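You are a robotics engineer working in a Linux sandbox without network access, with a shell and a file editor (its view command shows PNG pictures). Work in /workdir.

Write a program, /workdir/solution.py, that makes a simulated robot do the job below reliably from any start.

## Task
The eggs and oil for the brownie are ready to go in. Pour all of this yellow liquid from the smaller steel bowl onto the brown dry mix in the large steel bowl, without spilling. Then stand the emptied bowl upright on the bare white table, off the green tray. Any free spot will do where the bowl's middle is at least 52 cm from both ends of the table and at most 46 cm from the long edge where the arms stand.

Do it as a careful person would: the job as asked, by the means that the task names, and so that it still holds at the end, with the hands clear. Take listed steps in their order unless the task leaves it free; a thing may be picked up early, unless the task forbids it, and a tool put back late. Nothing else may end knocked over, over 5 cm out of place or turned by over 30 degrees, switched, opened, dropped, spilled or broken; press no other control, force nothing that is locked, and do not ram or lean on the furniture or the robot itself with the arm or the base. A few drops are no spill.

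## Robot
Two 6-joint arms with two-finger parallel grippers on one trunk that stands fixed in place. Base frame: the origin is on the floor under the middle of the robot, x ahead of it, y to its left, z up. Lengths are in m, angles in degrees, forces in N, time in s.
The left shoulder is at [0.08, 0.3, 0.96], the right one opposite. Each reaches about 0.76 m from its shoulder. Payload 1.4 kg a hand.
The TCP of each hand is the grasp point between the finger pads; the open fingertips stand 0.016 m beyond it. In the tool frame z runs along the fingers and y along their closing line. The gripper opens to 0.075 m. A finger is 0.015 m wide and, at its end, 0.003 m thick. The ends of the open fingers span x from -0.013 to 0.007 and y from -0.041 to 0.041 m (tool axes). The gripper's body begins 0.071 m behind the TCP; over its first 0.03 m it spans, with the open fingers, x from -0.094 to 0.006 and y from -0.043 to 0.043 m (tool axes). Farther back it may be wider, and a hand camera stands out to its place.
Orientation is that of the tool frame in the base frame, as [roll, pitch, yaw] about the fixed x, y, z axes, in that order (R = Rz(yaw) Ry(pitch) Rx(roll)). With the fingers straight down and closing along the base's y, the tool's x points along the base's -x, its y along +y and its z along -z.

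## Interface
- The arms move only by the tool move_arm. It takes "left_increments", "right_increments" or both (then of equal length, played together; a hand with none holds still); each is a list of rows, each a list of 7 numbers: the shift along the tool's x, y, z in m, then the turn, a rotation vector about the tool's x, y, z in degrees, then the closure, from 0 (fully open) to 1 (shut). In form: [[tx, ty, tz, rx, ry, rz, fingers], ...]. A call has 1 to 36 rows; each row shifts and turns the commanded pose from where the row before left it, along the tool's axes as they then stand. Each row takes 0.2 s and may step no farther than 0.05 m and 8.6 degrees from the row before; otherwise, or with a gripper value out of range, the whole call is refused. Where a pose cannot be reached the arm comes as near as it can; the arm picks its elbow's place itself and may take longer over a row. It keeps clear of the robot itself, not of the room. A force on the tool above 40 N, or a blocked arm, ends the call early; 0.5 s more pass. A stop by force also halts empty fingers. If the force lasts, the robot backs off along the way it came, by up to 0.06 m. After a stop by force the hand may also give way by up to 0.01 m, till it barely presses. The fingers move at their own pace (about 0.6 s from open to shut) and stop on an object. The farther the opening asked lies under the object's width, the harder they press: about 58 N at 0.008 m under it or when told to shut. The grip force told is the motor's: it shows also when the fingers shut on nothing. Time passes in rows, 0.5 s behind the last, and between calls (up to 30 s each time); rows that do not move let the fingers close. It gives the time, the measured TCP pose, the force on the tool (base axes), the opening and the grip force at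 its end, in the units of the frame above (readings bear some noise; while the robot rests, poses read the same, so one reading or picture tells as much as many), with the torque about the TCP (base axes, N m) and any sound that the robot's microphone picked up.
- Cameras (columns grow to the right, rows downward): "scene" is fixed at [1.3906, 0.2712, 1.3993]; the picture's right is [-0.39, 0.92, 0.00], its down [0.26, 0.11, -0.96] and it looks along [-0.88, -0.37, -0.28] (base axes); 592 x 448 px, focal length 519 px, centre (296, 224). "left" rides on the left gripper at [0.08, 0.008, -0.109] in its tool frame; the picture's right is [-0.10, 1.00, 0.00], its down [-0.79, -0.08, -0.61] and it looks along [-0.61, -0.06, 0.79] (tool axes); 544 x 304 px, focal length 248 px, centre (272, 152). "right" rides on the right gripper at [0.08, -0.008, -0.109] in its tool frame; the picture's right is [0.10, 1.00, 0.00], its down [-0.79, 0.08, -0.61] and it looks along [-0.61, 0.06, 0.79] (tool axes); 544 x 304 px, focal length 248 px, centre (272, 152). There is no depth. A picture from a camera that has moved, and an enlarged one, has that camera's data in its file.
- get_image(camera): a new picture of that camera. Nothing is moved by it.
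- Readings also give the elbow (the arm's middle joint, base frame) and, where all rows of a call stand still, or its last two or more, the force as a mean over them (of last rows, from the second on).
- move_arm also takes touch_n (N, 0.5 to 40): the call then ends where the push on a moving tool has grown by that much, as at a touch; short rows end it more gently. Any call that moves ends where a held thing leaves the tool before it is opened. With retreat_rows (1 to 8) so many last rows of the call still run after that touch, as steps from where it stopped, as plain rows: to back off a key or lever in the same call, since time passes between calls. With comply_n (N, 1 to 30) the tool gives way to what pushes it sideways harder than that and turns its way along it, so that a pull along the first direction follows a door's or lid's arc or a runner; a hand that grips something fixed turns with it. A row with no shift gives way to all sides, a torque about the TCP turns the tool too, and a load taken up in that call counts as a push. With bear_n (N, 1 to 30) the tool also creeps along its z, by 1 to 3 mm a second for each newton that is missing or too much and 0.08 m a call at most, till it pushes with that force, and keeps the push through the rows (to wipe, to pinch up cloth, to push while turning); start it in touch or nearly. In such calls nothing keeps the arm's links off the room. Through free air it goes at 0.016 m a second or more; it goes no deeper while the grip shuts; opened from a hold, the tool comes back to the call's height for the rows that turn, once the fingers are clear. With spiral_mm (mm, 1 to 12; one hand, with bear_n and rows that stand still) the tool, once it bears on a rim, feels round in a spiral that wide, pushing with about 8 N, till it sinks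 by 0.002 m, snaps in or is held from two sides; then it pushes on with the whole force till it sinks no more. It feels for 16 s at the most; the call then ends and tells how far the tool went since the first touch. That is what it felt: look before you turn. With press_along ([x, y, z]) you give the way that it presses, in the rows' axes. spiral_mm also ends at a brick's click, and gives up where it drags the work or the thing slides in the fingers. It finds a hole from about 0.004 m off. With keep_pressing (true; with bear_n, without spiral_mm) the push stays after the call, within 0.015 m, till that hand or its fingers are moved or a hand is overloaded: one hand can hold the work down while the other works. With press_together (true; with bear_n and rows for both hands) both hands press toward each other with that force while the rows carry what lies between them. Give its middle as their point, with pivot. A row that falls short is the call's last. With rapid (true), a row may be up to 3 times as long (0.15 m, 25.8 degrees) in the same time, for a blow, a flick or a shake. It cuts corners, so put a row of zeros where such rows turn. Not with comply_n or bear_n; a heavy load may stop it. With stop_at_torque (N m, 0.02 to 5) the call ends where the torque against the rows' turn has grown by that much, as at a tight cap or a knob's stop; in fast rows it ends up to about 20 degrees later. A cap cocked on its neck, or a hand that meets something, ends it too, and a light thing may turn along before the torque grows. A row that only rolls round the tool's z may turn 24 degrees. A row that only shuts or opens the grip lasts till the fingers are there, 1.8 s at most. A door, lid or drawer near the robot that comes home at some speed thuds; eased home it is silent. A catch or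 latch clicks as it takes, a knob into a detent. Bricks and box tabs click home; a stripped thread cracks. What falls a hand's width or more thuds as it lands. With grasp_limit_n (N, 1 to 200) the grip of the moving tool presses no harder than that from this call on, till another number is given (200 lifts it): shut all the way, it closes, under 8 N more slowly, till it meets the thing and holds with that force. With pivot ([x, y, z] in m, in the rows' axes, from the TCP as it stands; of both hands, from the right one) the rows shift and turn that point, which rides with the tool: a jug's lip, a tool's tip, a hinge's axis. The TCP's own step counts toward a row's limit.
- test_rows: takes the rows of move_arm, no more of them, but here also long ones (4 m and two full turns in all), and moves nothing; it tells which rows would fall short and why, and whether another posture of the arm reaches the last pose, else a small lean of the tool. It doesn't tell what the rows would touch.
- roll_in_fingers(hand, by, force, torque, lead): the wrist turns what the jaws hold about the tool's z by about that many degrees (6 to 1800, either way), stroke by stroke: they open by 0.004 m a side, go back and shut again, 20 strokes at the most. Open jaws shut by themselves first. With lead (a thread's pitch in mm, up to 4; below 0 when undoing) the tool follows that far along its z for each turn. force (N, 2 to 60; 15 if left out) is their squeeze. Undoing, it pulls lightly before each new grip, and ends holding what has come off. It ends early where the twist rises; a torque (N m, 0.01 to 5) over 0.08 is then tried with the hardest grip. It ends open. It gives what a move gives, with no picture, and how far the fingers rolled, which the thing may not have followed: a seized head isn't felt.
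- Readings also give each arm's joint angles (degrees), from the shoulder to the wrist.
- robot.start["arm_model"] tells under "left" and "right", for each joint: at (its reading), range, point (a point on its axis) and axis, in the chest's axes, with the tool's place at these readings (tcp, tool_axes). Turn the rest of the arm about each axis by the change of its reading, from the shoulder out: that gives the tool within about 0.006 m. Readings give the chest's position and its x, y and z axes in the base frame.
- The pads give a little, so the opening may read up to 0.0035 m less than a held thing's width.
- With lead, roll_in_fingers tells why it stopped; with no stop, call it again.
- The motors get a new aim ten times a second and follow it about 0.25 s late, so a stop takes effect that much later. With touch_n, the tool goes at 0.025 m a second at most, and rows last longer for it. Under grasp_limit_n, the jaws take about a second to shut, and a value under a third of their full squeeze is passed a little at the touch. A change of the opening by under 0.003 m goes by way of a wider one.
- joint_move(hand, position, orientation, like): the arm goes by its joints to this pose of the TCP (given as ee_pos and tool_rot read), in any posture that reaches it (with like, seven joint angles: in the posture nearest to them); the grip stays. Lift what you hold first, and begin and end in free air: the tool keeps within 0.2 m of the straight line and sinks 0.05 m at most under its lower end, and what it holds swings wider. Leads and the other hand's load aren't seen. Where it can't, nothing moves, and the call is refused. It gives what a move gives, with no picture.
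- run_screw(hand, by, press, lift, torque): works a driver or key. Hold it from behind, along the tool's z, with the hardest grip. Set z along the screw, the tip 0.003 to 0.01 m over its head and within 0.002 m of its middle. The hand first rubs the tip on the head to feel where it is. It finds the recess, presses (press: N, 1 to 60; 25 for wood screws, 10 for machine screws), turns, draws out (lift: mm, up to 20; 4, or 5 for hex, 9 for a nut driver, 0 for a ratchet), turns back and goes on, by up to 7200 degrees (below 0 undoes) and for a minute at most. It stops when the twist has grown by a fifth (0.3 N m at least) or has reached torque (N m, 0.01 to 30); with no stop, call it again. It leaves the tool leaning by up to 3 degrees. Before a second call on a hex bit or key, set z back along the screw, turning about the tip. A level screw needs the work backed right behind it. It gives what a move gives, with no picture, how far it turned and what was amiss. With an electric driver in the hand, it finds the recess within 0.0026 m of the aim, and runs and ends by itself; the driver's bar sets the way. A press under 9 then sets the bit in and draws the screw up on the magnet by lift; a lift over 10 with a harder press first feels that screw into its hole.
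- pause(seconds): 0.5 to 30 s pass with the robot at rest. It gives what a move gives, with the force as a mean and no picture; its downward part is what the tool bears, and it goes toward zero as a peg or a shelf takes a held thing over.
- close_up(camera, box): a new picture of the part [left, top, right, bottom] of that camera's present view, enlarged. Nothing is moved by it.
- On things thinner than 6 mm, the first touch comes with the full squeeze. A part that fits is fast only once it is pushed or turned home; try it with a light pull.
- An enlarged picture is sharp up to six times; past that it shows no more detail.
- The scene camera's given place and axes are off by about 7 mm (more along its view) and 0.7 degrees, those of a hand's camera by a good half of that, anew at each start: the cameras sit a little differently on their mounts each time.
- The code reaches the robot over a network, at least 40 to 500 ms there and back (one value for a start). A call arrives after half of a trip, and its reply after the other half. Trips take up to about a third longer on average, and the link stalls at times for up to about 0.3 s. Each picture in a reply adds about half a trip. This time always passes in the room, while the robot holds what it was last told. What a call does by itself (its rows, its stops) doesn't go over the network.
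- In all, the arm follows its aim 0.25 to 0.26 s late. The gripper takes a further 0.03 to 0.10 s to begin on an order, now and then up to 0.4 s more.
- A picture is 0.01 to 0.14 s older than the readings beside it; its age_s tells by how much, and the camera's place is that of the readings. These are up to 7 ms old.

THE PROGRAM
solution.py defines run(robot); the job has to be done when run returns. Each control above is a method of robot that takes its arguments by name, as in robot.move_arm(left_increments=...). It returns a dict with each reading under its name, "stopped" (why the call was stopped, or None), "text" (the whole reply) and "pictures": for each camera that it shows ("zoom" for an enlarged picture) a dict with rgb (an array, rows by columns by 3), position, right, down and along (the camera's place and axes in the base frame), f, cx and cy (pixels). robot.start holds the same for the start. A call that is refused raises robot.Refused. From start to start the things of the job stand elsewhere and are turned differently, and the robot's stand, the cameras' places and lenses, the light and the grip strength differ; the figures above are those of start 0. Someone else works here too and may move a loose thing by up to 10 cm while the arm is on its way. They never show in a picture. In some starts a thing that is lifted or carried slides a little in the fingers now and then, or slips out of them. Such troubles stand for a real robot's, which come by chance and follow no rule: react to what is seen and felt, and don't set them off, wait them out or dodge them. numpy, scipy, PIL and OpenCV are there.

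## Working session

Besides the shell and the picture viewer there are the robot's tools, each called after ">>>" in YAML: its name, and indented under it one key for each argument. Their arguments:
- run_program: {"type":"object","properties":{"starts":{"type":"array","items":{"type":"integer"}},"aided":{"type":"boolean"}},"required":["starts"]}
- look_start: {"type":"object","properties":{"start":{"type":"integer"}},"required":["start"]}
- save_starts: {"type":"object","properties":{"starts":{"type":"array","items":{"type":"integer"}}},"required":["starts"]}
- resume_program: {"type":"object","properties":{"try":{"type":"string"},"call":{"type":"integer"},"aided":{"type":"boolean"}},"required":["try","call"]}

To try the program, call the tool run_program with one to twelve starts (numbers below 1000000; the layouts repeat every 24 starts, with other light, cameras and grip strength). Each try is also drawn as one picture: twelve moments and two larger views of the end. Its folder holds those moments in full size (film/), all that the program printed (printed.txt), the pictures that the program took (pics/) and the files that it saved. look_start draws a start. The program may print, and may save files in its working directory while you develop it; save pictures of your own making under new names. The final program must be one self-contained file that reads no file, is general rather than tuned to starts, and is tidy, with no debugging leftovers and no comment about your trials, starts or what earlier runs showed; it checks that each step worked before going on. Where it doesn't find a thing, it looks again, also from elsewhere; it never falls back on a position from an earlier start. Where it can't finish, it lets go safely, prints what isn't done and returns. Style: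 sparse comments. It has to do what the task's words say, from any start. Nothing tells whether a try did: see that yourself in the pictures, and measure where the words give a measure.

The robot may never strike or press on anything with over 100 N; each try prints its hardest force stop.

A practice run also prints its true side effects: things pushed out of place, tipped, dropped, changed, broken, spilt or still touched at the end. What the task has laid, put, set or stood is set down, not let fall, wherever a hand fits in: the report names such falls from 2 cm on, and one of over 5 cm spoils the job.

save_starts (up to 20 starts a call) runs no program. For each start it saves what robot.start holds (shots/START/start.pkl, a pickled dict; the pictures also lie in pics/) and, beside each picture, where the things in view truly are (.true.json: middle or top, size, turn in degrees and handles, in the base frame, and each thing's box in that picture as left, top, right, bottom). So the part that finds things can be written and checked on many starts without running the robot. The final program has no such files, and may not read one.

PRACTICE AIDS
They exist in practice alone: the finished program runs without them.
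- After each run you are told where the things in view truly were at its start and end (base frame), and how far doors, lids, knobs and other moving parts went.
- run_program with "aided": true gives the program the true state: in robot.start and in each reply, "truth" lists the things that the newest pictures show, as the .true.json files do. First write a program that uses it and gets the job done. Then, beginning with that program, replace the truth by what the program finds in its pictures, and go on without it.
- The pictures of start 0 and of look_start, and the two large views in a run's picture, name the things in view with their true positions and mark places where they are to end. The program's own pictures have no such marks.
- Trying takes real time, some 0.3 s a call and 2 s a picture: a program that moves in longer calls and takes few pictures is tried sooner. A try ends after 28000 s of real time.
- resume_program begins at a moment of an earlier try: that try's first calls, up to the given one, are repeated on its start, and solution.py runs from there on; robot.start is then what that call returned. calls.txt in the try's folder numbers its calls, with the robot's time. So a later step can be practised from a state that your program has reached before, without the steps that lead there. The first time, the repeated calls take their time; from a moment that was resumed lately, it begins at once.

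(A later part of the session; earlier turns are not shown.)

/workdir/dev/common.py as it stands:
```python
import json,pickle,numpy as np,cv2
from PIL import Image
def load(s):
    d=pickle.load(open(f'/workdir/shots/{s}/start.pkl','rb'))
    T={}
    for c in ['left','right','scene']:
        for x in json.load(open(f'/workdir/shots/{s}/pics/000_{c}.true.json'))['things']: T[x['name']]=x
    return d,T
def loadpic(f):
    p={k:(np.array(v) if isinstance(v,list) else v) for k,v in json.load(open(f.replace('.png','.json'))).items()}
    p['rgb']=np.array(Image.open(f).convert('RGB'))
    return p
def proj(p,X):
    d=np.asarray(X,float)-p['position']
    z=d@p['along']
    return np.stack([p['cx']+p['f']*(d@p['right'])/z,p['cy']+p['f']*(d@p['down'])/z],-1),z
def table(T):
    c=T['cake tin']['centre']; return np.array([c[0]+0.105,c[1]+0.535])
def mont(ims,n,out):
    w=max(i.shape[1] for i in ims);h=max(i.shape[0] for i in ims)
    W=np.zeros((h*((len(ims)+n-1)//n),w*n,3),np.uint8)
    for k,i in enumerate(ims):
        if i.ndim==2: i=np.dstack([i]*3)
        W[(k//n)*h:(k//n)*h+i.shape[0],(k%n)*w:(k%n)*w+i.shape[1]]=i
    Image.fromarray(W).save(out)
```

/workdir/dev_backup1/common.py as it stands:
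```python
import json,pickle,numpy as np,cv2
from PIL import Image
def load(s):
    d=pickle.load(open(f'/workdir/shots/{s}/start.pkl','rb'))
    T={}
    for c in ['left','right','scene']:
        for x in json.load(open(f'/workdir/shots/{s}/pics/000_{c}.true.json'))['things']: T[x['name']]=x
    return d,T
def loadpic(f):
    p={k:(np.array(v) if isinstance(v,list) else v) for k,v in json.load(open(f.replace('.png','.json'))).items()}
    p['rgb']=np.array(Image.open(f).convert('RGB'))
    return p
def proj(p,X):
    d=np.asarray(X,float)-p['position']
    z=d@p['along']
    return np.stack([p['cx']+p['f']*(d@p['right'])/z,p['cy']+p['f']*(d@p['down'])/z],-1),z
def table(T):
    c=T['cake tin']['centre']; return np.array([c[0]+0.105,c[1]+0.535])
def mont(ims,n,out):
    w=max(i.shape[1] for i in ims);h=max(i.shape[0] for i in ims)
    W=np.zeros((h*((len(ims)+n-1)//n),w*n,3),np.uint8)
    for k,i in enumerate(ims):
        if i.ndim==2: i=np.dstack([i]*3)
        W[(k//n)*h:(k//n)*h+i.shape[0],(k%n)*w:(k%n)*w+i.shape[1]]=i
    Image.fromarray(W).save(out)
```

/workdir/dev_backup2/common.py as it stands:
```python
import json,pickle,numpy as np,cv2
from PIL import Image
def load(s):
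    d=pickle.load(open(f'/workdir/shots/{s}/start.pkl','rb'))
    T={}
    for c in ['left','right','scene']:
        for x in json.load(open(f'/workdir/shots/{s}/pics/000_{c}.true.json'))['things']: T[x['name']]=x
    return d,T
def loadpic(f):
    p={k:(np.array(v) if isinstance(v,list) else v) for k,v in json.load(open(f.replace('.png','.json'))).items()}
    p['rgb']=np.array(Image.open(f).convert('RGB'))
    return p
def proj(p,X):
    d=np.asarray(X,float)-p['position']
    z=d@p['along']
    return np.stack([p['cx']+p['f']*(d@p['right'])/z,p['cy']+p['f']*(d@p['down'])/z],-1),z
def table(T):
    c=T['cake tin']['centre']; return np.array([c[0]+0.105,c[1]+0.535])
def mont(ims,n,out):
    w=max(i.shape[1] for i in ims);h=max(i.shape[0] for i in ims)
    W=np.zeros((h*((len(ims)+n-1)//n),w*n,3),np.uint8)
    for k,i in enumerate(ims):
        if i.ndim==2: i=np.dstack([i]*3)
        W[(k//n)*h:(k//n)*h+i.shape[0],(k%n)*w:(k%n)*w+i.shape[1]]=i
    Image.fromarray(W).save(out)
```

View /tmp/ends.png

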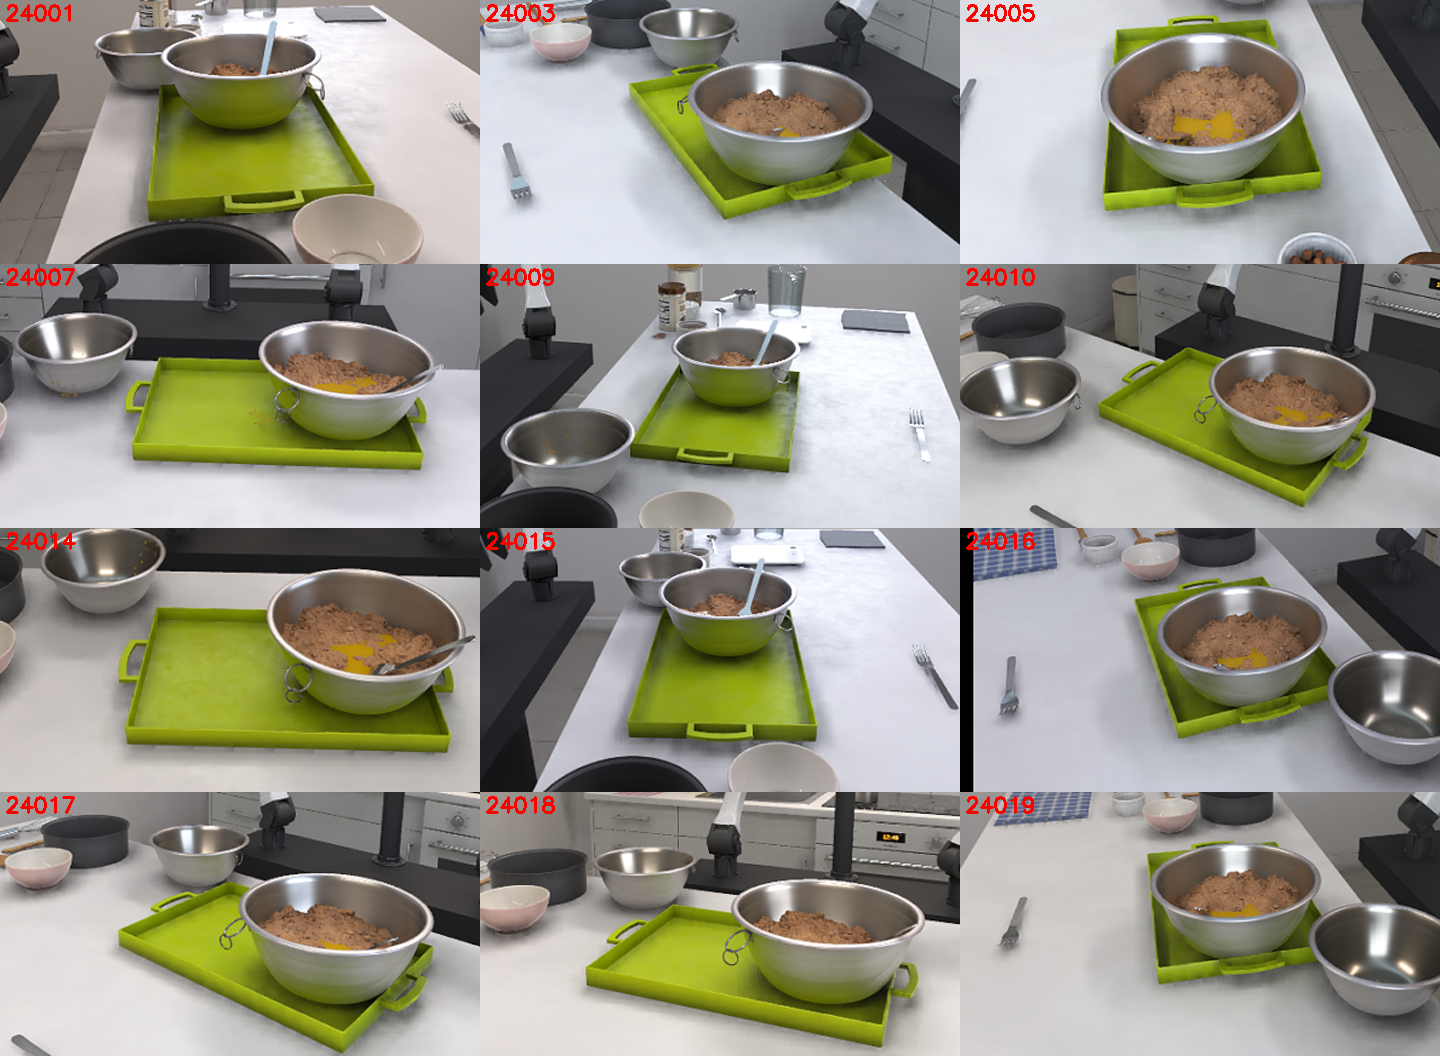

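View /tmp/tops.png

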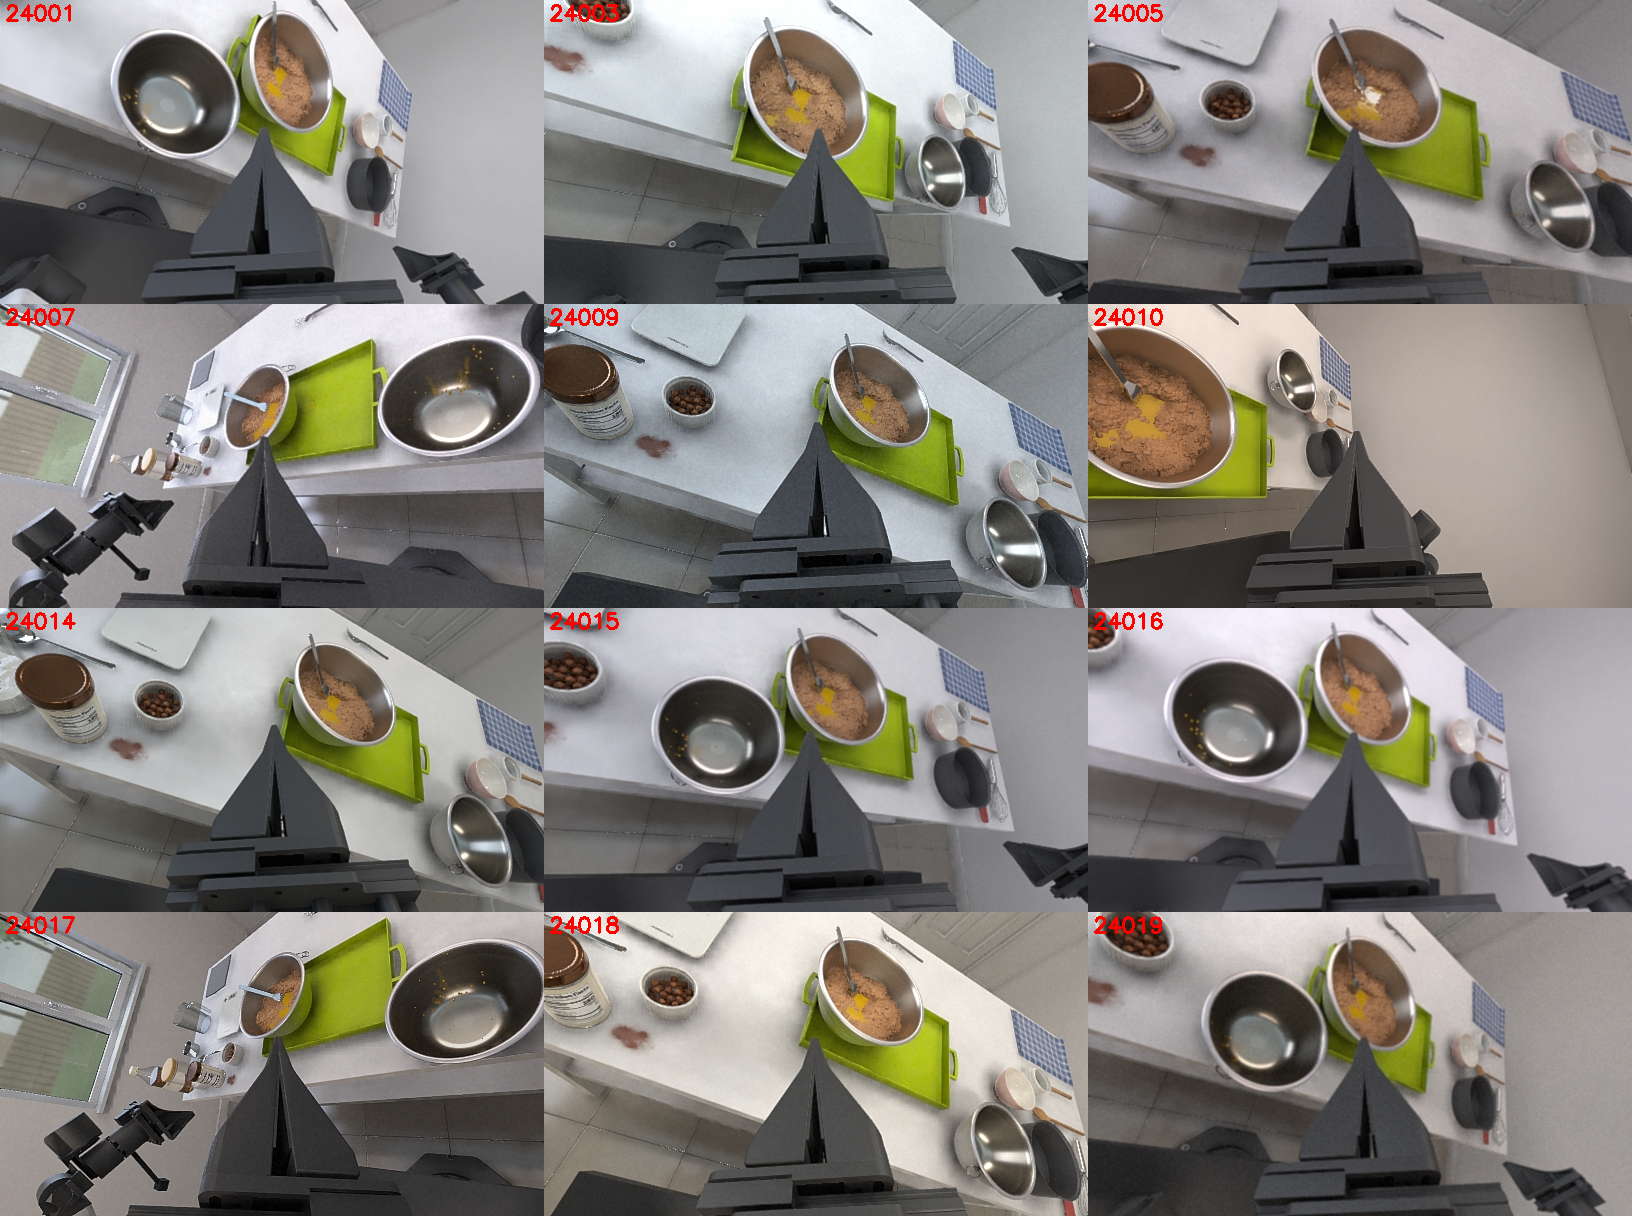

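```bash
cd /workdir; cat dev/ends.py | head -30; d=$(ls -d */024*24007* 2>/dev/null | head -1); echo $d; ls $d $d/film $d/pics | head -150; cat $d/printed.txt
```

```text
# end pictures of a batch, cropped round the tray
import sys,glob,cv2,numpy as np
from common import mont
ims=[]
for d in sorted(glob.glob('/workdir/runs/%s'%sys.argv[1]),key=lambda d:int(d.split('start')[1])):
    if len(sys.argv)>2 and d.split('start')[1] not in sys.argv[2:]: continue
    im=cv2.imread(sorted(glob.glob(d+'/film/*.png'))[-1]);b,g,r=[im[...,k].astype(float) for k in range(3)]
    m=(g>1.05*r)&(g>1.8*b)&(g>60);ys,xs=np.nonzero(m);cx,cy=int(np.median(xs)),int(np.median(ys))-25
    h,w=im.shape[:2];W,H=int(w*.62),int(w*.62*.55);x=np.clip(cx-W//2,0,w-W);y=np.clip(cy-H//2,0,h-H)
    c=cv2.resize(im[y:y+H,x:x+W],(480,264),interpolation=cv2.INTER_CUBIC);cv2.putText(c,d.split('start')[1],(5,20),0,.7,(0,0,255),2);ims.append(c)
while len(ims)%3: ims.append(0*ims[0])
cv2.imwrite('/tmp/ends.png',np.vstack([np.hstack(ims[k:k+3]) for k in range(0,len(ims),3)]))
runs/024_start24007
runs/024_start24007:
calls.txt
film
film.png
pics
printed.txt
solution.py

runs/024_start24007/film:
00_0s.png
01_12s.png
02_29s.png
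03_44s.png
04_68s.png
05_79s.png
06_99s.png
07_112s.png
08_135s.png
09_151s.png
10_179s.png
11_192s.png

runs/024_start24007/pics:
000_left.json
000_left.png
000_right.json
000_right.png
000_scene.json
000_scene.png
007_scene.json
007_scene.png
010_right.json
010_right.png
013_left.json
013_left.png
014_zoom.json
014_zoom.png
017_right.json
017_right.png
019_right.json
019_right.png
022_left.json
022_left.png
024_left.json
024_left.png
027_right.json
027_right.png
030_left.json
030_left.png
031_right.json
031_right.png
032_zoom.json
032_zoom.png
035_right.json
035_right.png
036_zoom.json
036_zoom.png
040_right.json
040_right.png
041_zoom.json
041_zoom.png
044_right.json
044_right.png
045_zoom.json
045_zoom.png
049_right.json
049_right.png
050_zoom.json
050_zoom.png
052_right.json
052_right.png
053_zoom.json
053_zoom.png
056_right.json
056_right.png
057_zoom.json
057_zoom.png
059_right.json
059_right.png
060_zoom.json
060_zoom.png
063_right.json
063_right.png
064_zoom.json
064_zoom.png
068_right.json
068_right.png
069_zoom.json
069_zoom.png
075_right.json
075_right.png
076_zoom.json
076_zoom.png
083_right.json
083_right.png
084_zoom.json
084_zoom.png
096_right.json
096_right.png
097_zoom.json
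097_zoom.png
100_right.json
100_right.png
101_zoom.json
101_zoom.png
105_right.json
105_right.png
106_zoom.json
106_zoom.png
110_right.json
110_right.png
111_zoom.json
111_zoom.png
114_right.json
114_right.png
115_zoom.json
115_zoom.png
118_right.json
118_right.png
120_zoom.json
120_zoom.png
125_right.json
125_right.png
126_zoom.json
126_zoom.png
```

```bash
cd /workdir/runs/024_start24007; ls pics/*.png | tr '\n' ' '; echo; cat printed.txt; cut -c1-170 calls.txt; python3 - <<'E'
import cv2,glob,numpy as np
fs=sorted(glob.glob('pics/*_zoom.png'))
ims=[]
for f in fs:
    im=cv2.resize(cv2.imread(f),(370,280),interpolation=cv2.INTER_AREA);cv2.putText(im,f[5:8],(5,20),0,.7,(0,0,255),2);ims.append(im)
while len(ims)%5: ims.append(0*ims[0])
cv2.imwrite('/tmp/z.png',np.vstack([np.hstack(ims[k:k+5]) for k in range(0,len(ims),5)]))
E
```

```text
pics/000_left.png pics/000_right.png pics/000_scene.png pics/007_scene.png pics/010_right.png pics/013_left.png pics/014_zoom.png pics/017_right.png pics/019_right.png pics/022_left.png pics/024_left.png pics/027_right.png pics/030_left.png pics/031_right.png pics/032_zoom.png pics/035_right.png pics/036_zoom.png pics/040_right.png pics/041_zoom.png pics/044_right.png pics/045_zoom.png pics/049_right.png pics/050_zoom.png pics/052_right.png pics/053_zoom.png pics/056_right.png pics/057_zoom.png pics/059_right.png pics/060_zoom.png pics/063_right.png pics/064_zoom.png pics/068_right.png pics/069_zoom.png pics/075_right.png pics/076_zoom.png pics/083_right.png pics/084_zoom.png pics/096_right.png pics/097_zoom.png pics/100_right.png pics/101_zoom.png pics/105_right.png pics/106_zoom.png pics/110_right.png pics/111_zoom.png pics/114_right.png pics/115_zoom.png pics/118_right.png pics/120_zoom.png pics/125_right.png pics/126_zoom.png 
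1 2.9 s move_arm
2 6.0 s move_arm
3 9.0 s move_arm
4 12.0 s move_arm
5 12.4 s get_image
6 21.6 s move_arm
7 22.0 s get_image
8 28.9 s move_arm
9 29.3 s get_image
10 31.2 s close_up
11 37.0 s move_arm
12 37.4 s get_image
13 40.7 s move_arm
14 41.2 s get_image
15 44.0 s move_arm
16 44.3 s get_image
17 46.9 s move_arm
18 47.2 s get_image
19 55.2 s move_arm
20 55.5 s get_image
21 62.1 s move_arm
22 62.4 s get_image
23 63.0 s get_image
24 63.4 s close_up
25 68.0 s move_arm
26 68.4 s get_image
27 68.9 s close_up
28 73.4 s move_arm
29 74.8 s move_arm
30 75.2 s get_image
31 75.7 s close_up
32 79.1 s move_arm
33 79.4 s get_image
34 79.9 s close_up
35 82.7 s move_arm
36 85.4 s move_arm
37 85.7 s get_image
38 86.2 s close_up
39 88.4 s move_arm
40 88.7 s get_image
41 89.3 s close_up
42 91.8 s move_arm
43 92.1 s get_image
44 92.7 s close_up
45 95.0 s move_arm
46 95.3 s get_image
47 95.8 s close_up
48 99.0 s move_arm
49 99.4 s get_image
50 100.0 s close_up
51 103.5 s move_arm
52 106.2 s move_arm
53 106.5 s get_image
54 107.1 s close_up
55 112.3 s pause
56 113.5 s joint_move
57 116.1 s move_arm
58 116.5 s get_image
59 117.0 s close_up
60 120.2 s move_arm
61 122.8 s move_arm
62 125.5 s move_arm
63 128.2 s move_arm
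64 128.5 s get_image
65 129.0 s close_up
66 132.2 s move_arm
67 135.2 s move_arm
68 137.8 s move_arm
69 140.2 s move_arm
70 142.6 s move_arm
71 145.1 s move_arm
72 147.9 s move_arm
73 150.8 s move_arm
74 151.1 s get_image
75 151.6 s close_up
76 154.8 s move_arm
77 157.2 s move_arm
78 157.5 s get_image
79 158.1 s close_up
80 160.9 s move_arm
81 163.2 s move_arm
82 163.5 s get_image
83 164.0 s close_up
84 167.3 s move_arm
85 169.9 s move_arm
86 170.3 s get_image
87 170.8 s close_up
88 172.7 s move_arm
89 174.2 s move_arm
90 174.5 s get_image
91 175.0 s close_up
92 177.1 s move_arm
93 178.5 s move_arm
94 178.9 s get_image
95 179.4 s close_up
96 182.1 s move_arm
97 185.9 s move_arm
98 191.2 s move_arm
99 191.6 s get_image
100 192.2 s close_up
```

View /tmp/z.png

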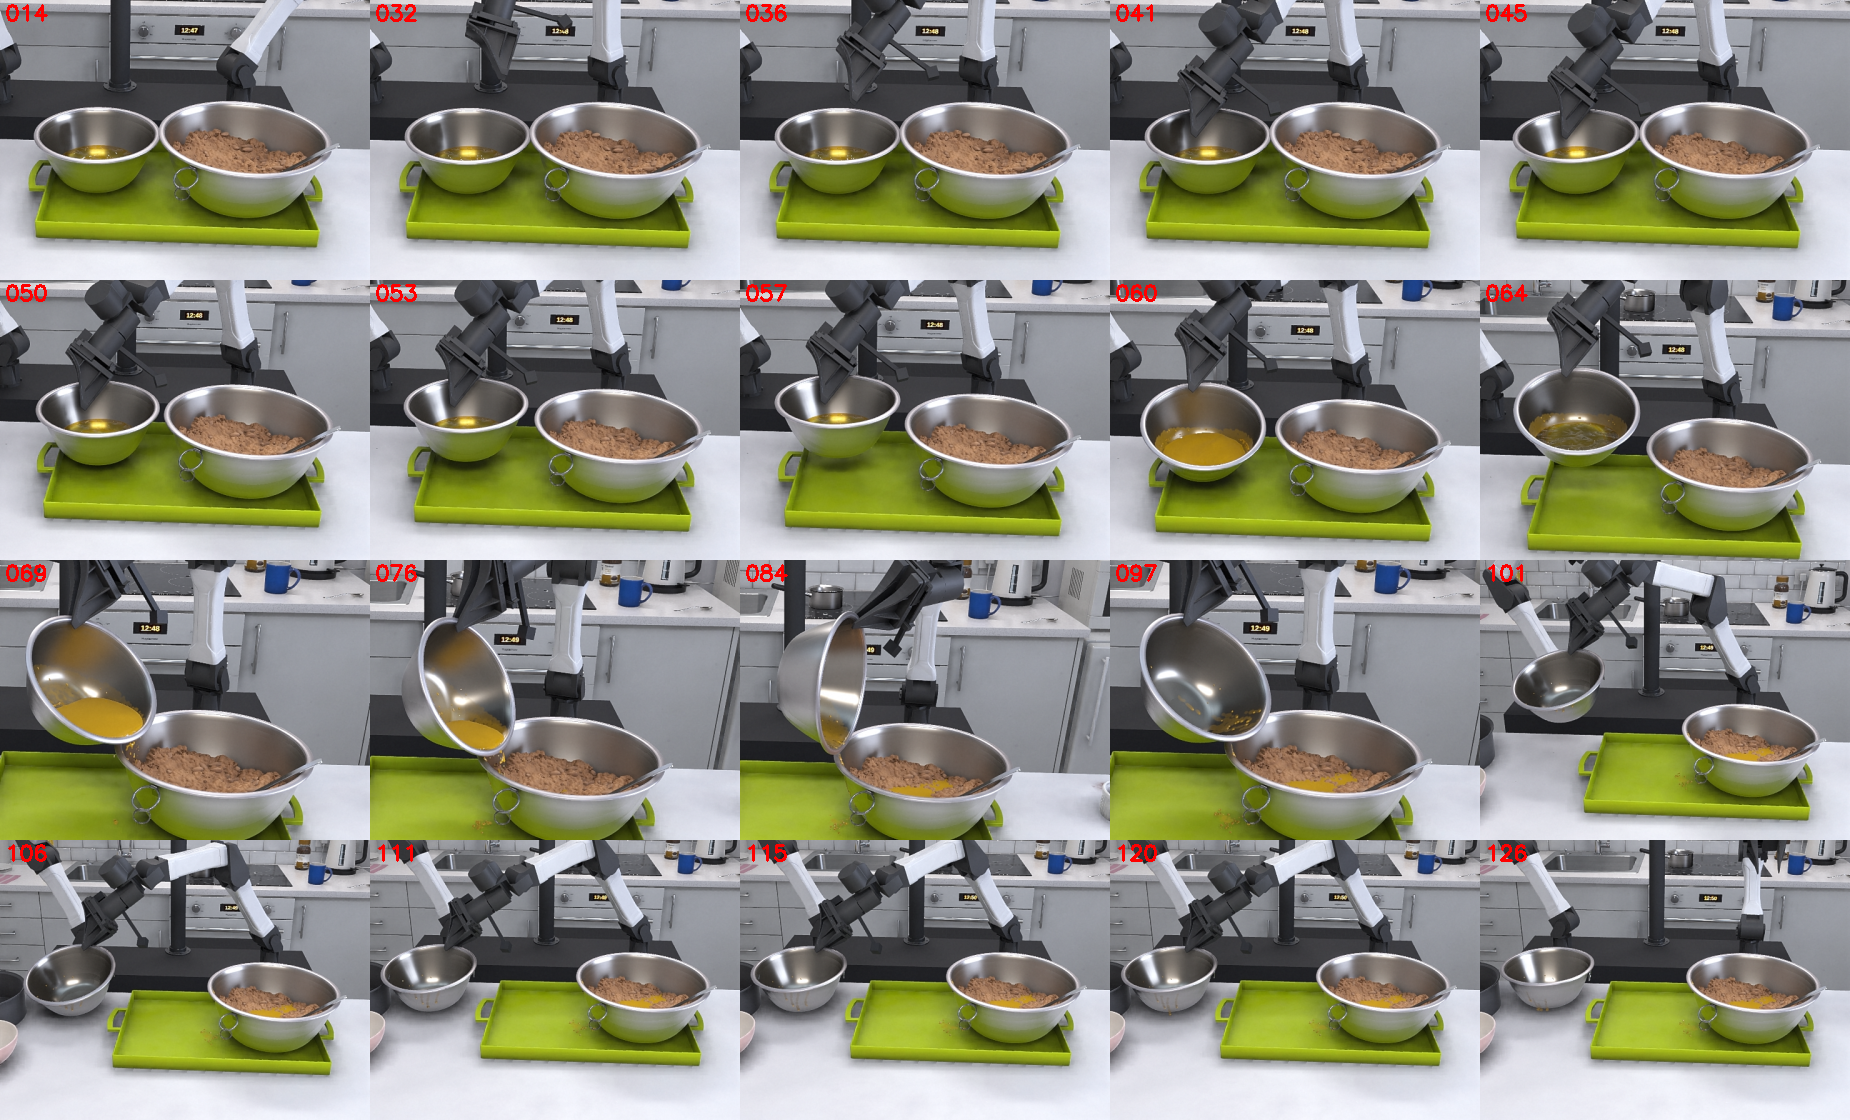

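View /workdir/runs/024_start24007/film.png

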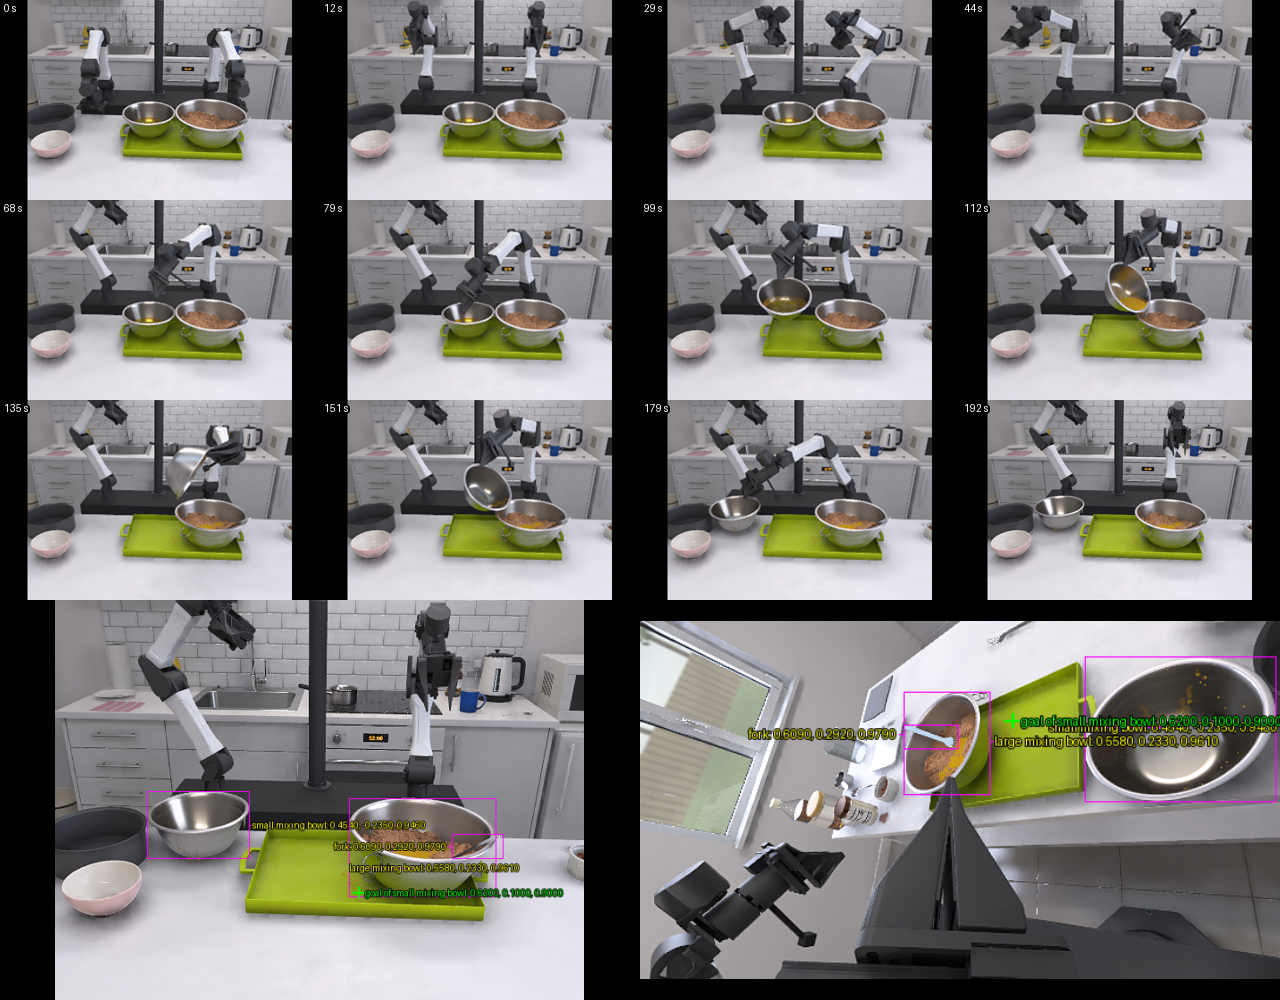

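```bash
cd /workdir; ls dev; cat dev/final.sh dev/build.sh; grep -n "^def \|^class \|^    def " solution.py
```

```text
b1.py
b2.py
build.sh
c3.pkl
cl.py
common.py
dbg.py
e1.py
e2.py
e3.py
e4.py
e5.py
e6.py
ends.py
exp1.py
exp2.py
exp3.py
exp4.py
exp_lib.py
exp_view.py
f.sh
final.sh
g.sh
kin.py
lib.py
mkresume.py
mock.py
old_p2.py
old_p3.py
old_p4.py
own.py
p1_geom.py
p2_vision.py
p3_table.py
p4_arm.py
p5_plan.py
p6_job.py
search.py
search2.py
show.py
solution_022.py
spots.py
sub.py
t1.py
t10.py
t11.py
t12.py
t13.py
t14.py
t15.py
t15b.py
t16.py
t2.py
t3.py
t4.py
t5.py
t6.py
t7.py
t8.py
t9.py
top.py
tops.py
viewsearch.py
cd /workdir/dev
cat p1_geom.py p2_vision.py p3_table.py p4_arm.py p5_plan.py p6_job.py | grep -v '# DBG$' > ../solution.py
grep -n DBG ../solution.py; awk 'length>120{print FILENAME":"NR}' ../solution.py; python3 -m pyflakes ../solution.py 2>/dev/null; wc -l ../solution.py
cd /workdir/dev && cat p1_geom.py dbg.py p2_vision.py p3_table.py p4_arm.py p5_plan.py p6_job.py > ../solution.py && python3 -c "exec(open('../solution.py').read())" && (python3 -m pyflakes ../solution.py 2>/dev/null; true)
40:class Trouble(Exception):
44:class Upset(Trouble):
48:class Unseen(Upset):
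52:class Slip(Upset):
58:def norm(v):
62:def unit(v):
66:def frame(R=np.eye(3), p=(0, 0, 0)):
73:def shift(p):
77:def spin(axis, degrees, p=(0, 0, 0)):
87:def step(x):
93:def between(A, B):
98:def glide(A, B, n=8):
102:def nudge(T, x):
108:def carry(T, points):
112:def circle(n):
117:def tilt(T):
121:def bearing(v):
125:def upright(T):
129:def wrap(degrees):
133:def segment_distance(p, a, b):
140:class View:
143:    def __init__(self, picture, pose=None):
152:    def pixels(self, local):
155:    def project(self, points):
158:    def score(self, bowl, T):
162:def sample(image, uv):
170:def unmasked(local, view):
178:def band(local, bowl, n):
189:def rim_score(view, local, bowl, n=40):
198:def search(score, seeds, spread):
211:def rim_rays(view, local, bowl, reach):
218:    def at(extra):
230:def rim_misfit(local, bowl, found):
236:def standing(bowl, xy):
240:def ring(bowl, T, n=10):
244:def seek(views, bowl, T, span):
246:    def score(x):
256:def aim(view, bowls, doubt=HAND_DOUBT):
258:    def score(x):
267:def adjust(views, bowls):
300:def locate(views, bowl, T, span):
315:def on_grid(values, points):
320:def distance_to(mask):
324:def patches(mask, area):
330:def is_green(rgb):
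335:def is_yellow(rgb):
340:def hidden_by(eye, points, bowl, T):
351:def block_gap(aside, above):
356:class Sheet:
359:    def __init__(self, view, bowls):
382:def border_lengths(sheets, line, inward, offsets, beyond=0.0):
395:class Table:
398:    def __init__(self, views, bowls):
423:    def gap(self, points):
443:def hand_balls(closure):
453:def joint_room(q):
462:class Arm:
463:    def __init__(self, robot, side):
477:    def reading(self, name):
480:    def measured(self):
484:    def links(self, q):
492:    def tool(self, q=None):
495:    def solve(self, T):
512:    def posture(self, T):
516:    def truly(self, T):
519:    def look(self, pose=None):
522:    def calibrate(self, view):
527:    def balls(self, q, closure=1.0):
533:    def self_gap(self, q):
542:    def sag(self, q):
550:    def lag(self):
553:    def retrim(self):
556:    def line(self, goal):
559:    def follow(self, path, speed=0.1, load=None, trim=None):
589:    def send(self, poses):
619:    def resume(self, load):
625:    def anchor(self):
636:    def settle(self):
640:    def grip(self, closure, rows=4):
644:    def travel(self, goal, gap):
653:    def shown(self, q, points):
657:    def viewpoint(self, groups, near, gap):
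695:def grasp_pose(slant):
703:def pour_pose(large, pour, angle):
715:def raised(T, large):
720:def over(arm, T, large):
725:def bowl_gap(points, bowl, T, extra=0.0):
730:def spot_room(table, large, points):
736:def arm_gap(arm, q, table, large):
742:def within_reach(arm, poses, hold):
750:class Planner:
753:    def __init__(self, arm, grasp, table, large):
756:    def strain(self, tools):
766:    def handling(self, T, *stances):
770:    def pick(self, small, shunned):
776:    def pour(self):
784:    def spot(self):
797:def make_plan(arms, table, small, large, pouring, shunned):
821:def aloft(arm):
823:    def gap(q):
830:def yellow_share(view, T):
841:class Job:
842:    def __init__(self, robot):
851:    def bowls(self):
854:    def weight(self):
857:    def away(self):
860:    def zoom(self):
868:    def rise(self):
876:    def find_bowls(self):
914:    def sweep(self, arm, view):
927:    def survey(self):
938:    def find_leaning(self):
948:    def route(self, plan):
956:    def post_watcher(self, plan):
978:    def watch(self):
981:    def confirm(self):
994:    def gap(self, q):
1001:    def approach(self, plan):
1023:    def bring(self, poses, speed, weight=None):
1032:    def gauge(self, views=None):
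1045:    def check_hold(self, views=None):
1052:    def lift(self, plan):
1072:    def track_large(self):
1081:    def pour(self, pour):
1105:    def hover(self, spot):
1114:    def set_down(self, spot):
1124:    def let_go(self):
1133:    def withdraw(self):
1150:    def note_slip(self):
1158:    def placed(self):
1161:    def attempt(self):
1182:    def work(self):
1204:def run(robot):
```

```bash
cd /workdir; sed -n 1,75p solution.py
```

```text
"""Pours the liquid from the small steel bowl onto the dry mix and stands that bowl on the table."""
from collections import namedtuple
from contextlib import suppress
from copy import copy

import cv2
import numpy as np
from scipy import ndimage
from scipy.optimize import least_squares
from scipy.spatial import cKDTree
from scipy.spatial.transform import Rotation

X, Y, Z = np.eye(3)
inv = np.linalg.inv

TABLE_Z, TABLE_LENGTH, TABLE_WIDTH = 0.9, 1.85, 0.8
END_DISTANCE, EDGE_DISTANCE = 0.52, 0.46
TRAY_FLOOR, TRAY_HEIGHT, THING_HEIGHT = 0.004, 0.03, 0.08

# A bowl's frame lies in the middle of its flange ring, z up. The profile is (depth below it, radius).
Bowl = namedtuple("Bowl", "radius flange height profile")
SMALL = Bowl(0.1046, 0.0049, 0.090,
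             ((0.0, 0.1095), (0.008, 0.099), (0.03, 0.091), (0.06, 0.078), (0.08, 0.066), (0.09, 0.05)))
LARGE = Bowl(0.1345, 0.0055, 0.113,
             ((0.0, 0.14), (0.008, 0.129), (0.04, 0.118), (0.075, 0.102), (0.1, 0.086), (0.113, 0.065)))
FLANGE_HALF_HEIGHT = 0.002

# Doubts are standard deviations of a pose: three in metres, three in degrees.
SCENE_DOUBT = np.array([0.008] * 3 + [0.6] * 3)
HAND_DOUBT = np.array([0.008] * 3 + [3.0] * 3)
STANDING_DOUBT = np.array([0.03, 0.03, 0.0005, 0.1, 0.1, 0.01])
KNOWN_DOUBT = np.array([0.001] * 3 + [0.1] * 3)
# Spans bound a search for a pose, in the same units.
ANYWHERE = np.array([0.3, 0.55, 0.024, 0.5, 0.5, 0.01])
NEARBY = np.array([0.13, 0.13, 0.006, 1.5, 1.5, 0.01])
IN_HAND = np.array([0.035, 0.035, 0.035, 12, 12, 12])
FALLEN = np.array([0.07, 0.07, 0.025, 32, 32, 0.01])


class Trouble(Exception):
    """A step can't be carried out."""


class Upset(Trouble):
    """Something has changed, and the job has to be taken up anew."""


class Unseen(Upset):
    """A thing wasn't found from where the hands looked."""


class Slip(Upset):
    """The grip has given way."""


# ---------------------------------------------------------------- geometry

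def norm(v):
    return np.linalg.norm(v, axis=-1)


def unit(v):
    return v / np.maximum(norm(v), 1e-12)[..., None]


def frame(R=np.eye(3), p=(0, 0, 0)):
    R, p = np.asarray(R, float), np.asarray(p, float)
    T = np.zeros(np.broadcast_shapes(R.shape[:-2], p.shape[:-1]) + (4, 4))
    T[..., :3, :3], T[..., :3, 3], T[..., 3, 3] = R, p, 1
    return T


def shift(p):
    return frame(p=p)
```

```bash
cd /workdir; sed -n 432,692p solution.py
```

```text
LOWER, UPPER = np.array([[-148, -88, 26, -88, -88, -118], [148, 118, 175, 88, 88, 118]])
WRIST_BEND = 132  # of pitch and yaw together, beyond which the hand nears the forearm
STIFFNESS = np.array([80, 80, 80, 10, 10, 10])  # N m a radian
FRICTION = np.array([0.25, 0.4, 0.45, 0.35, 0.3, 0.2])  # degrees that a moving joint trails
SHOULDER, UPPER_ARM, FOREARM, WRIST = 0.02, 0.264, np.array([0.245, 0, 0.06]), 0.074
TOOL = spin(1, 90, [0.1663, 0, -0.044])
REST = np.array([0, -38, 92, 75, 0, 0.0])
OPENING = 0.075
CAMERA_BOX = np.array([[0.087, 0, -0.118]])


def hand_balls(closure):
    """Balls (x, y, z, radius) in the tool frame that cover the gripper and its camera."""
    half = OPENING * (1 - closure) / 2
    finger = [(-0.003, 0.002, 0.006, 0.012), (-0.02, 0.004, -0.028, 0.022),
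              (-0.015, 0.015, -0.06, 0.025), (-0.07, 0.015, -0.06, 0.025)]
    return np.array([(x, side * (half + y), z, r) for x, y, z, r in finger for side in (-1, 1)]
                    + [(-0.044, 0, -0.1, 0.055), (-0.044, 0, -0.166, 0.055), (0.04, 0, -0.112, 0.015),
                       (*CAMERA_BOX[0], 0.022)])


def joint_room(q):
    """Degrees left to the joints' limits, and to postures with the wrist over the base's axis."""
    upper, fore, hand = np.moveaxis(np.radians(np.cumsum(q[..., 1:4] - [0, 90, 0], -1)), -1, 0)
    out = (SHOULDER + UPPER_ARM * np.sin(upper) + FOREARM[0] * np.cos(fore) + FOREARM[2] * np.sin(fore)
           + WRIST * np.cos(hand))
    return np.minimum.reduce([np.minimum(q - LOWER, UPPER - q).min(-1), 400 * (out - 0.045),
                              WRIST_BEND - abs(q[..., 3]) - abs(q[..., 4])])


class Arm:
    def __init__(self, robot, side):
        self.robot, self.side, self.sign = robot, side, 1 if side == "left" else -1
        points = np.array(robot.start["arm_model"][side]["point"]) + robot.start["chest position"]
        self.base = np.array([*points[0, :2], points[1, 2]])
        self.reply = robot.start
        self.command = self.measured()
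        self.camera = View(robot.start["pictures"][side])
        self.mount = inv(self.command) @ self.camera.nominal
        self.q = self.solve(self.command)[0]
        self.closure = self.held_width = self.load = 0.0
        self.load_at, self.trim = np.zeros(3), np.zeros(6)
        self.drift, self.skew = np.zeros(3), np.eye(4)
        self.anchored = True

    def reading(self, name):
        return self.reply[f"{self.side}_{name}"]

    def measured(self):
        return frame(Rotation.from_euler("xyz", self.reading("tool_rot"), degrees=True).as_matrix(),
                     self.reading("ee_pos"))

    def links(self, q):
        parts = [spin(2, q[..., 0], self.base), spin(1, q[..., 1], SHOULDER * X),
                 spin(1, q[..., 2] - 90, UPPER_ARM * Z), spin(1, q[..., 3], FOREARM),
                 spin(2, q[..., 4], WRIST * X), spin(0, q[..., 5]), TOOL]
        for k in range(1, 7):
            parts[k] = parts[k - 1] @ parts[k]
        return parts

    def tool(self, q=None):
        return self.links(self.q if q is None else q)[6]

    def solve(self, T):
        """Joint angles for tool poses, and the room left to the arm's limits, in degrees."""
        wrist = T @ inv(TOOL)
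        w = wrist[..., :3, 3] - self.base
        yaw = bearing(w)
        M = spin(2, -yaw) @ wrist
        pitch = np.arctan2(-M[..., 2, 0], M[..., 0, 0])
        u, v = norm(w[..., :2]) - SHOULDER - WRIST * np.cos(pitch), w[..., 2] + WRIST * np.sin(pitch)
        d, a, b = np.hypot(u, v), UPPER_ARM, norm(FOREARM)
        upper = np.pi / 2 - np.arctan2(v, u) - np.arccos(np.clip((a * a + d * d - b * b) / (2 * a * d), -1, 1))
        fore = (np.arccos(np.clip((b * b + d * d - a * a) / (2 * b * d), -1, 1)) - np.arctan2(v, u)
                + np.arctan2(FOREARM[2], FOREARM[0]))
        q = np.degrees(np.stack([np.radians(yaw), upper, fore - upper + np.pi / 2, pitch - fore,
                                 np.arcsin(np.clip(M[..., 1, 0], -1, 1)),
                                 np.arctan2(-M[..., 1, 2], M[..., 1, 1])], -1))
        return q, np.minimum(joint_room(q), 500 * (a + b - d))

    def posture(self, T):
        """Like solve, for the poses that the tool is truly to have."""
        return self.solve(shift(-self.drift) @ T @ inv(self.skew))

    def truly(self, T):
        return shift(self.drift) @ T @ self.skew

    def look(self, pose=None):
        return View(self.robot.get_image(camera=self.side)["pictures"][self.side], pose)

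    def calibrate(self, view):
        """Learns from a corrected view how the true tool lies to the one that is read."""
        read, true = view.nominal @ inv(self.mount), view.pose @ inv(self.mount)
        self.drift, self.skew = (true - read)[:3, 3], frame(read[:3, :3].T @ true[:3, :3])

    def balls(self, q, closure=1.0):
        """Centres and radii of balls that cover the hand and the forearm."""
        links, hand = self.links(q), hand_balls(closure)
        forearm = carry(links[2], np.linspace(0, 1, 5)[:, None] * FOREARM)
        return np.concatenate([carry(links[6], hand[:, :3]), forearm], -2), np.r_[hand[:, 3], [0.05] * 5]

    def self_gap(self, q):
        """The gap between the camera and its own arm, or between the arm and the trunk's post."""
        links = self.links(q)
        box = carry(links[6], CAMERA_BOX)[..., 0, :]
        shoulder, elbow, wrist = (links[k][..., :3, 3] for k in (1, 2, 3))
        own = np.minimum(segment_distance(box, shoulder, elbow), segment_distance(box, elbow, wrist)) - 0.06
        centres, radii = self.balls(q, 0.0)
        return np.minimum(own, (norm(centres[..., :2]) - radii).min(-1) - 0.04)

    def sag(self, q):
        """How far each joint yields, in degrees, to one newton of load."""
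        links = self.links(q)
        at = carry(links[6], self.load_at[None])[..., 0, :]
        torque = [np.sum(np.cross(at - T[..., :3, 3], -Z) * T[..., :3, axis], -1)
                  for T, axis in zip(links, (2, 1, 1, 1, 2, 0))]
        return np.degrees(np.stack(torque, -1) / STIFFNESS)

    def lag(self):
        return self.q - self.solve(self.measured())[0]

    def retrim(self):
        return np.clip(self.trim + 0.7 * self.lag(), -6, 6)

    def line(self, goal):
        return self.posture(glide(self.truly(self.tool()), goal))[0]

    def follow(self, path, speed=0.1, load=None, trim=None):
        """Moves through joint postures with soft starts and stops, leading the joints' sag and friction."""
        path = np.vstack([self.q, np.clip(path, LOWER, UPPER)])
        knots = np.linspace(0, 1, len(path))
        load = self.load if load is None else load
        loads = np.r_[self.load, load] if np.ndim(load) else self.load + knots * (load - self.load)
        trims = self.trim + knots[:, None] * (0 if trim is None else trim - self.trim)
        states = np.c_[path, trims, loads]

        def state(u):
            return np.stack([np.interp(u, knots, column) for column in states.T], -1)

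        def command(s, lead=0.0):
            q = s[:, :6] + s[:, 6:12] - s[:, 12:] * self.sag(s[:, :6]) + lead * (1 + s[:, 12:] / 7)
            return self.tool(np.clip(q, LOWER + 1, UPPER - 1))

        u = np.linspace(0, 1, 400)
        poses = command(state(u))
        d = between(poses[:-1], poses[1:])
        length = np.r_[0, np.cumsum(np.maximum(norm(d[:, :3]), norm(d[:, 3:]) / 220) + 1e-9)]
        rows = max(2, int(np.ceil(length[-1] / (0.2 * speed) * 1.35)))
        calls = -(-rows // (10 if loads.any() else 30))
        n = -(-rows // calls)
        pace = np.r_[np.minimum(1, 4 * np.minimum(np.arange(n) + 0.5, n - 0.5 - np.arange(n)) / n), 0]
        for k in range(calls):
            s = state(np.interp((k + np.cumsum(pace) / pace.sum()) / calls * length[-1], length, u))
            lead = FRICTION * np.tanh(np.diff(s[:, :6], axis=0, prepend=[self.q]) / 0.1)
            self.q, self.trim, self.load = s[-1, :6], s[-1, 6:12], s[-1, 12]
            self.send(command(s, lead))

    def send(self, poses):
        rows = []
        for A, B in zip([self.command, *poses], poses):
            d = between(A, B)
            parts = np.r_[[A], glide(A, B, 1 + int(max(norm(d[:3]) / 0.049, norm(d[3:]) / 8.5)))]
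            rows += [row + [self.closure] for row in between(parts[:-1], parts[1:]).tolist()]
        self.command = poses[-1]
        try:
            self.reply = self.robot.move_arm(**{f"{self.side}_increments": rows})
            fault = self.reply["stopped"] or ("out of reach" if "out of reach" in self.reply["text"] else "")
        except self.robot.Refused as refusal:
            self.reply, fault = self.robot.pause(seconds=0.5), str(refusal)
        slipped = self.held_width and abs(self.reading("width") - self.held_width) > 0.0015
        if slipped:
            if self.reading("width") > self.held_width:
                self.reply = self.robot.pause(seconds=1.0)
            self.held_width = self.reading("width") if self.reading("width") > 0.001 else 0.0
        if fault:
            # The sag under a load can pass for a blocked arm.
            off = norm(between(self.measured(), self.tool())[:3])
            harmless = not slipped and "force" not in fault and norm(self.reading("force")) < 20 and off < 0.07
            if harmless and self.anchor():
                return
            self.resume(0.0 if slipped else self.load)
        if slipped:
            raise Slip("the bowl slipped")
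        if fault:
            raise Upset(f"the {self.side} arm stopped early ({fault})")
        self.anchored = self.anchored or self.anchor()

    def resume(self, load):
        """Takes the measured posture for the wanted one."""
        self.q, self.trim, self.load = self.solve(self.measured())[0], np.zeros(6), load
        self.command = self.tool(self.q - load * self.sag(self.q))
        self.anchored = self.anchor()

    def anchor(self):
        """Makes the commanded pose a known one again. Tells whether that worked."""
        angles = Rotation.from_matrix(self.command[:3, :3]).as_euler("xyz", degrees=True)
        try:
            self.reply = self.robot.joint_move(hand=self.side, position=self.command[:3, 3].tolist(),
                                               orientation=angles.tolist())
        except self.robot.Refused:
            self.reply = self.robot.pause(seconds=0.5)
            return False
        return not self.reply["stopped"]

    def settle(self):
        """Takes out what is left between the wanted and the measured posture."""
        self.follow([self.q], 0.03, trim=self.retrim())

    def grip(self, closure, rows=4):
        self.closure = closure
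        self.send(np.array([self.command] * rows))

    def travel(self, goal, gap):
        """Takes the empty hand to a posture, on an arc that keeps the given gap function positive."""
        u = np.linspace(0, 1, 21)[1:, None]
        bows = np.random.default_rng(0).normal(size=(300, 1, 6)) * np.linspace(0, 30, 300)[:, None, None]
        paths = self.q + u * (goal - self.q) + 4 * u * (1 - u) * bows
        clear = np.minimum.reduce([gap(paths), self.self_gap(paths) + 0.01, joint_room(paths) / 200])
        best = (np.exp(-clear / 0.012).sum(1) + norm(bows[:, 0]) / 30).argmin()
        self.follow(paths[best], 0.17)

    def shown(self, q, points):
        """The share of the points that the camera shows at the postures q."""
        return np.clip(unmasked(carry(inv(self.tool(q) @ self.mount), points), self.camera) / 0.08, 0, 1).mean(-1)

    def viewpoint(self, groups, near, gap):
        """A posture that shows the weighted groups of points past the shut fingers, from close to near."""
        middle = np.mean([points.mean(0) for points, _ in groups], 0)

        def posture(x):
            along = unit(middle + x[..., 3:6] - x[..., :3])
            right = unit(np.cross(along, Y))
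            eye = frame(np.stack([right, np.cross(along, right), along], -1), x[..., :3]) @ spin(2, x[..., 6])
            return self.solve(eye @ inv(self.mount))

        def rate(x):
            q, room = posture(x)
            short = np.maximum(0, [0.003 * (8 - room), 0.03 - self.self_gap(q), 0.01 - gap(q)]).sum(0)
            return (sum(weight * self.shown(q, points) for points, weight in groups)
                    - norm((x[:, :3] - near) * [2, 2, 5]) - 60 * short)

        spread = np.array([0.07, 0.1, 0.06, 0.1, 0.1, 0, 30])
        x = np.random.default_rng(0).normal(size=(60000, 7)) * spread + [0.22, 0.8 * self.base[1], 1.35, 0, 0, 0, 0]
        x[:, 6] = np.linspace(-180, 180, len(x))
        best, _ = search(rate, x[posture(x)[1] > 3][:8000], spread / 3)
        return posture(best)[0]


# ---------------------------------------------------------------- planning

AJAR = 0.32
SLANTS, TURNS = (42, 48, 54), np.arange(-180, 180, 10)
BACKED_OFF, INSPECT = shift(-0.092 * Z), spin(1, 26, -0.162 * Z)  # from the grasp, in the tool frame
POUR_ANGLES = np.linspace(22, 102, 9)
LIP_BACK, LIP_GAP = 0.03, 0.04
LEEWAY = np.array([0.04, 0.04, 0, 0, 0, 12])

# The bowl's x axis points to the grasp; lip is the bearing from there to where the liquid leaves.
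# The tipping may begin nearer to the robot, by shortcut, to spare reach.
Pour = namedtuple("Pour", "lip heading swing shortcut")
Plan = namedtuple("Plan", "arm grasp pick pour spot")
```

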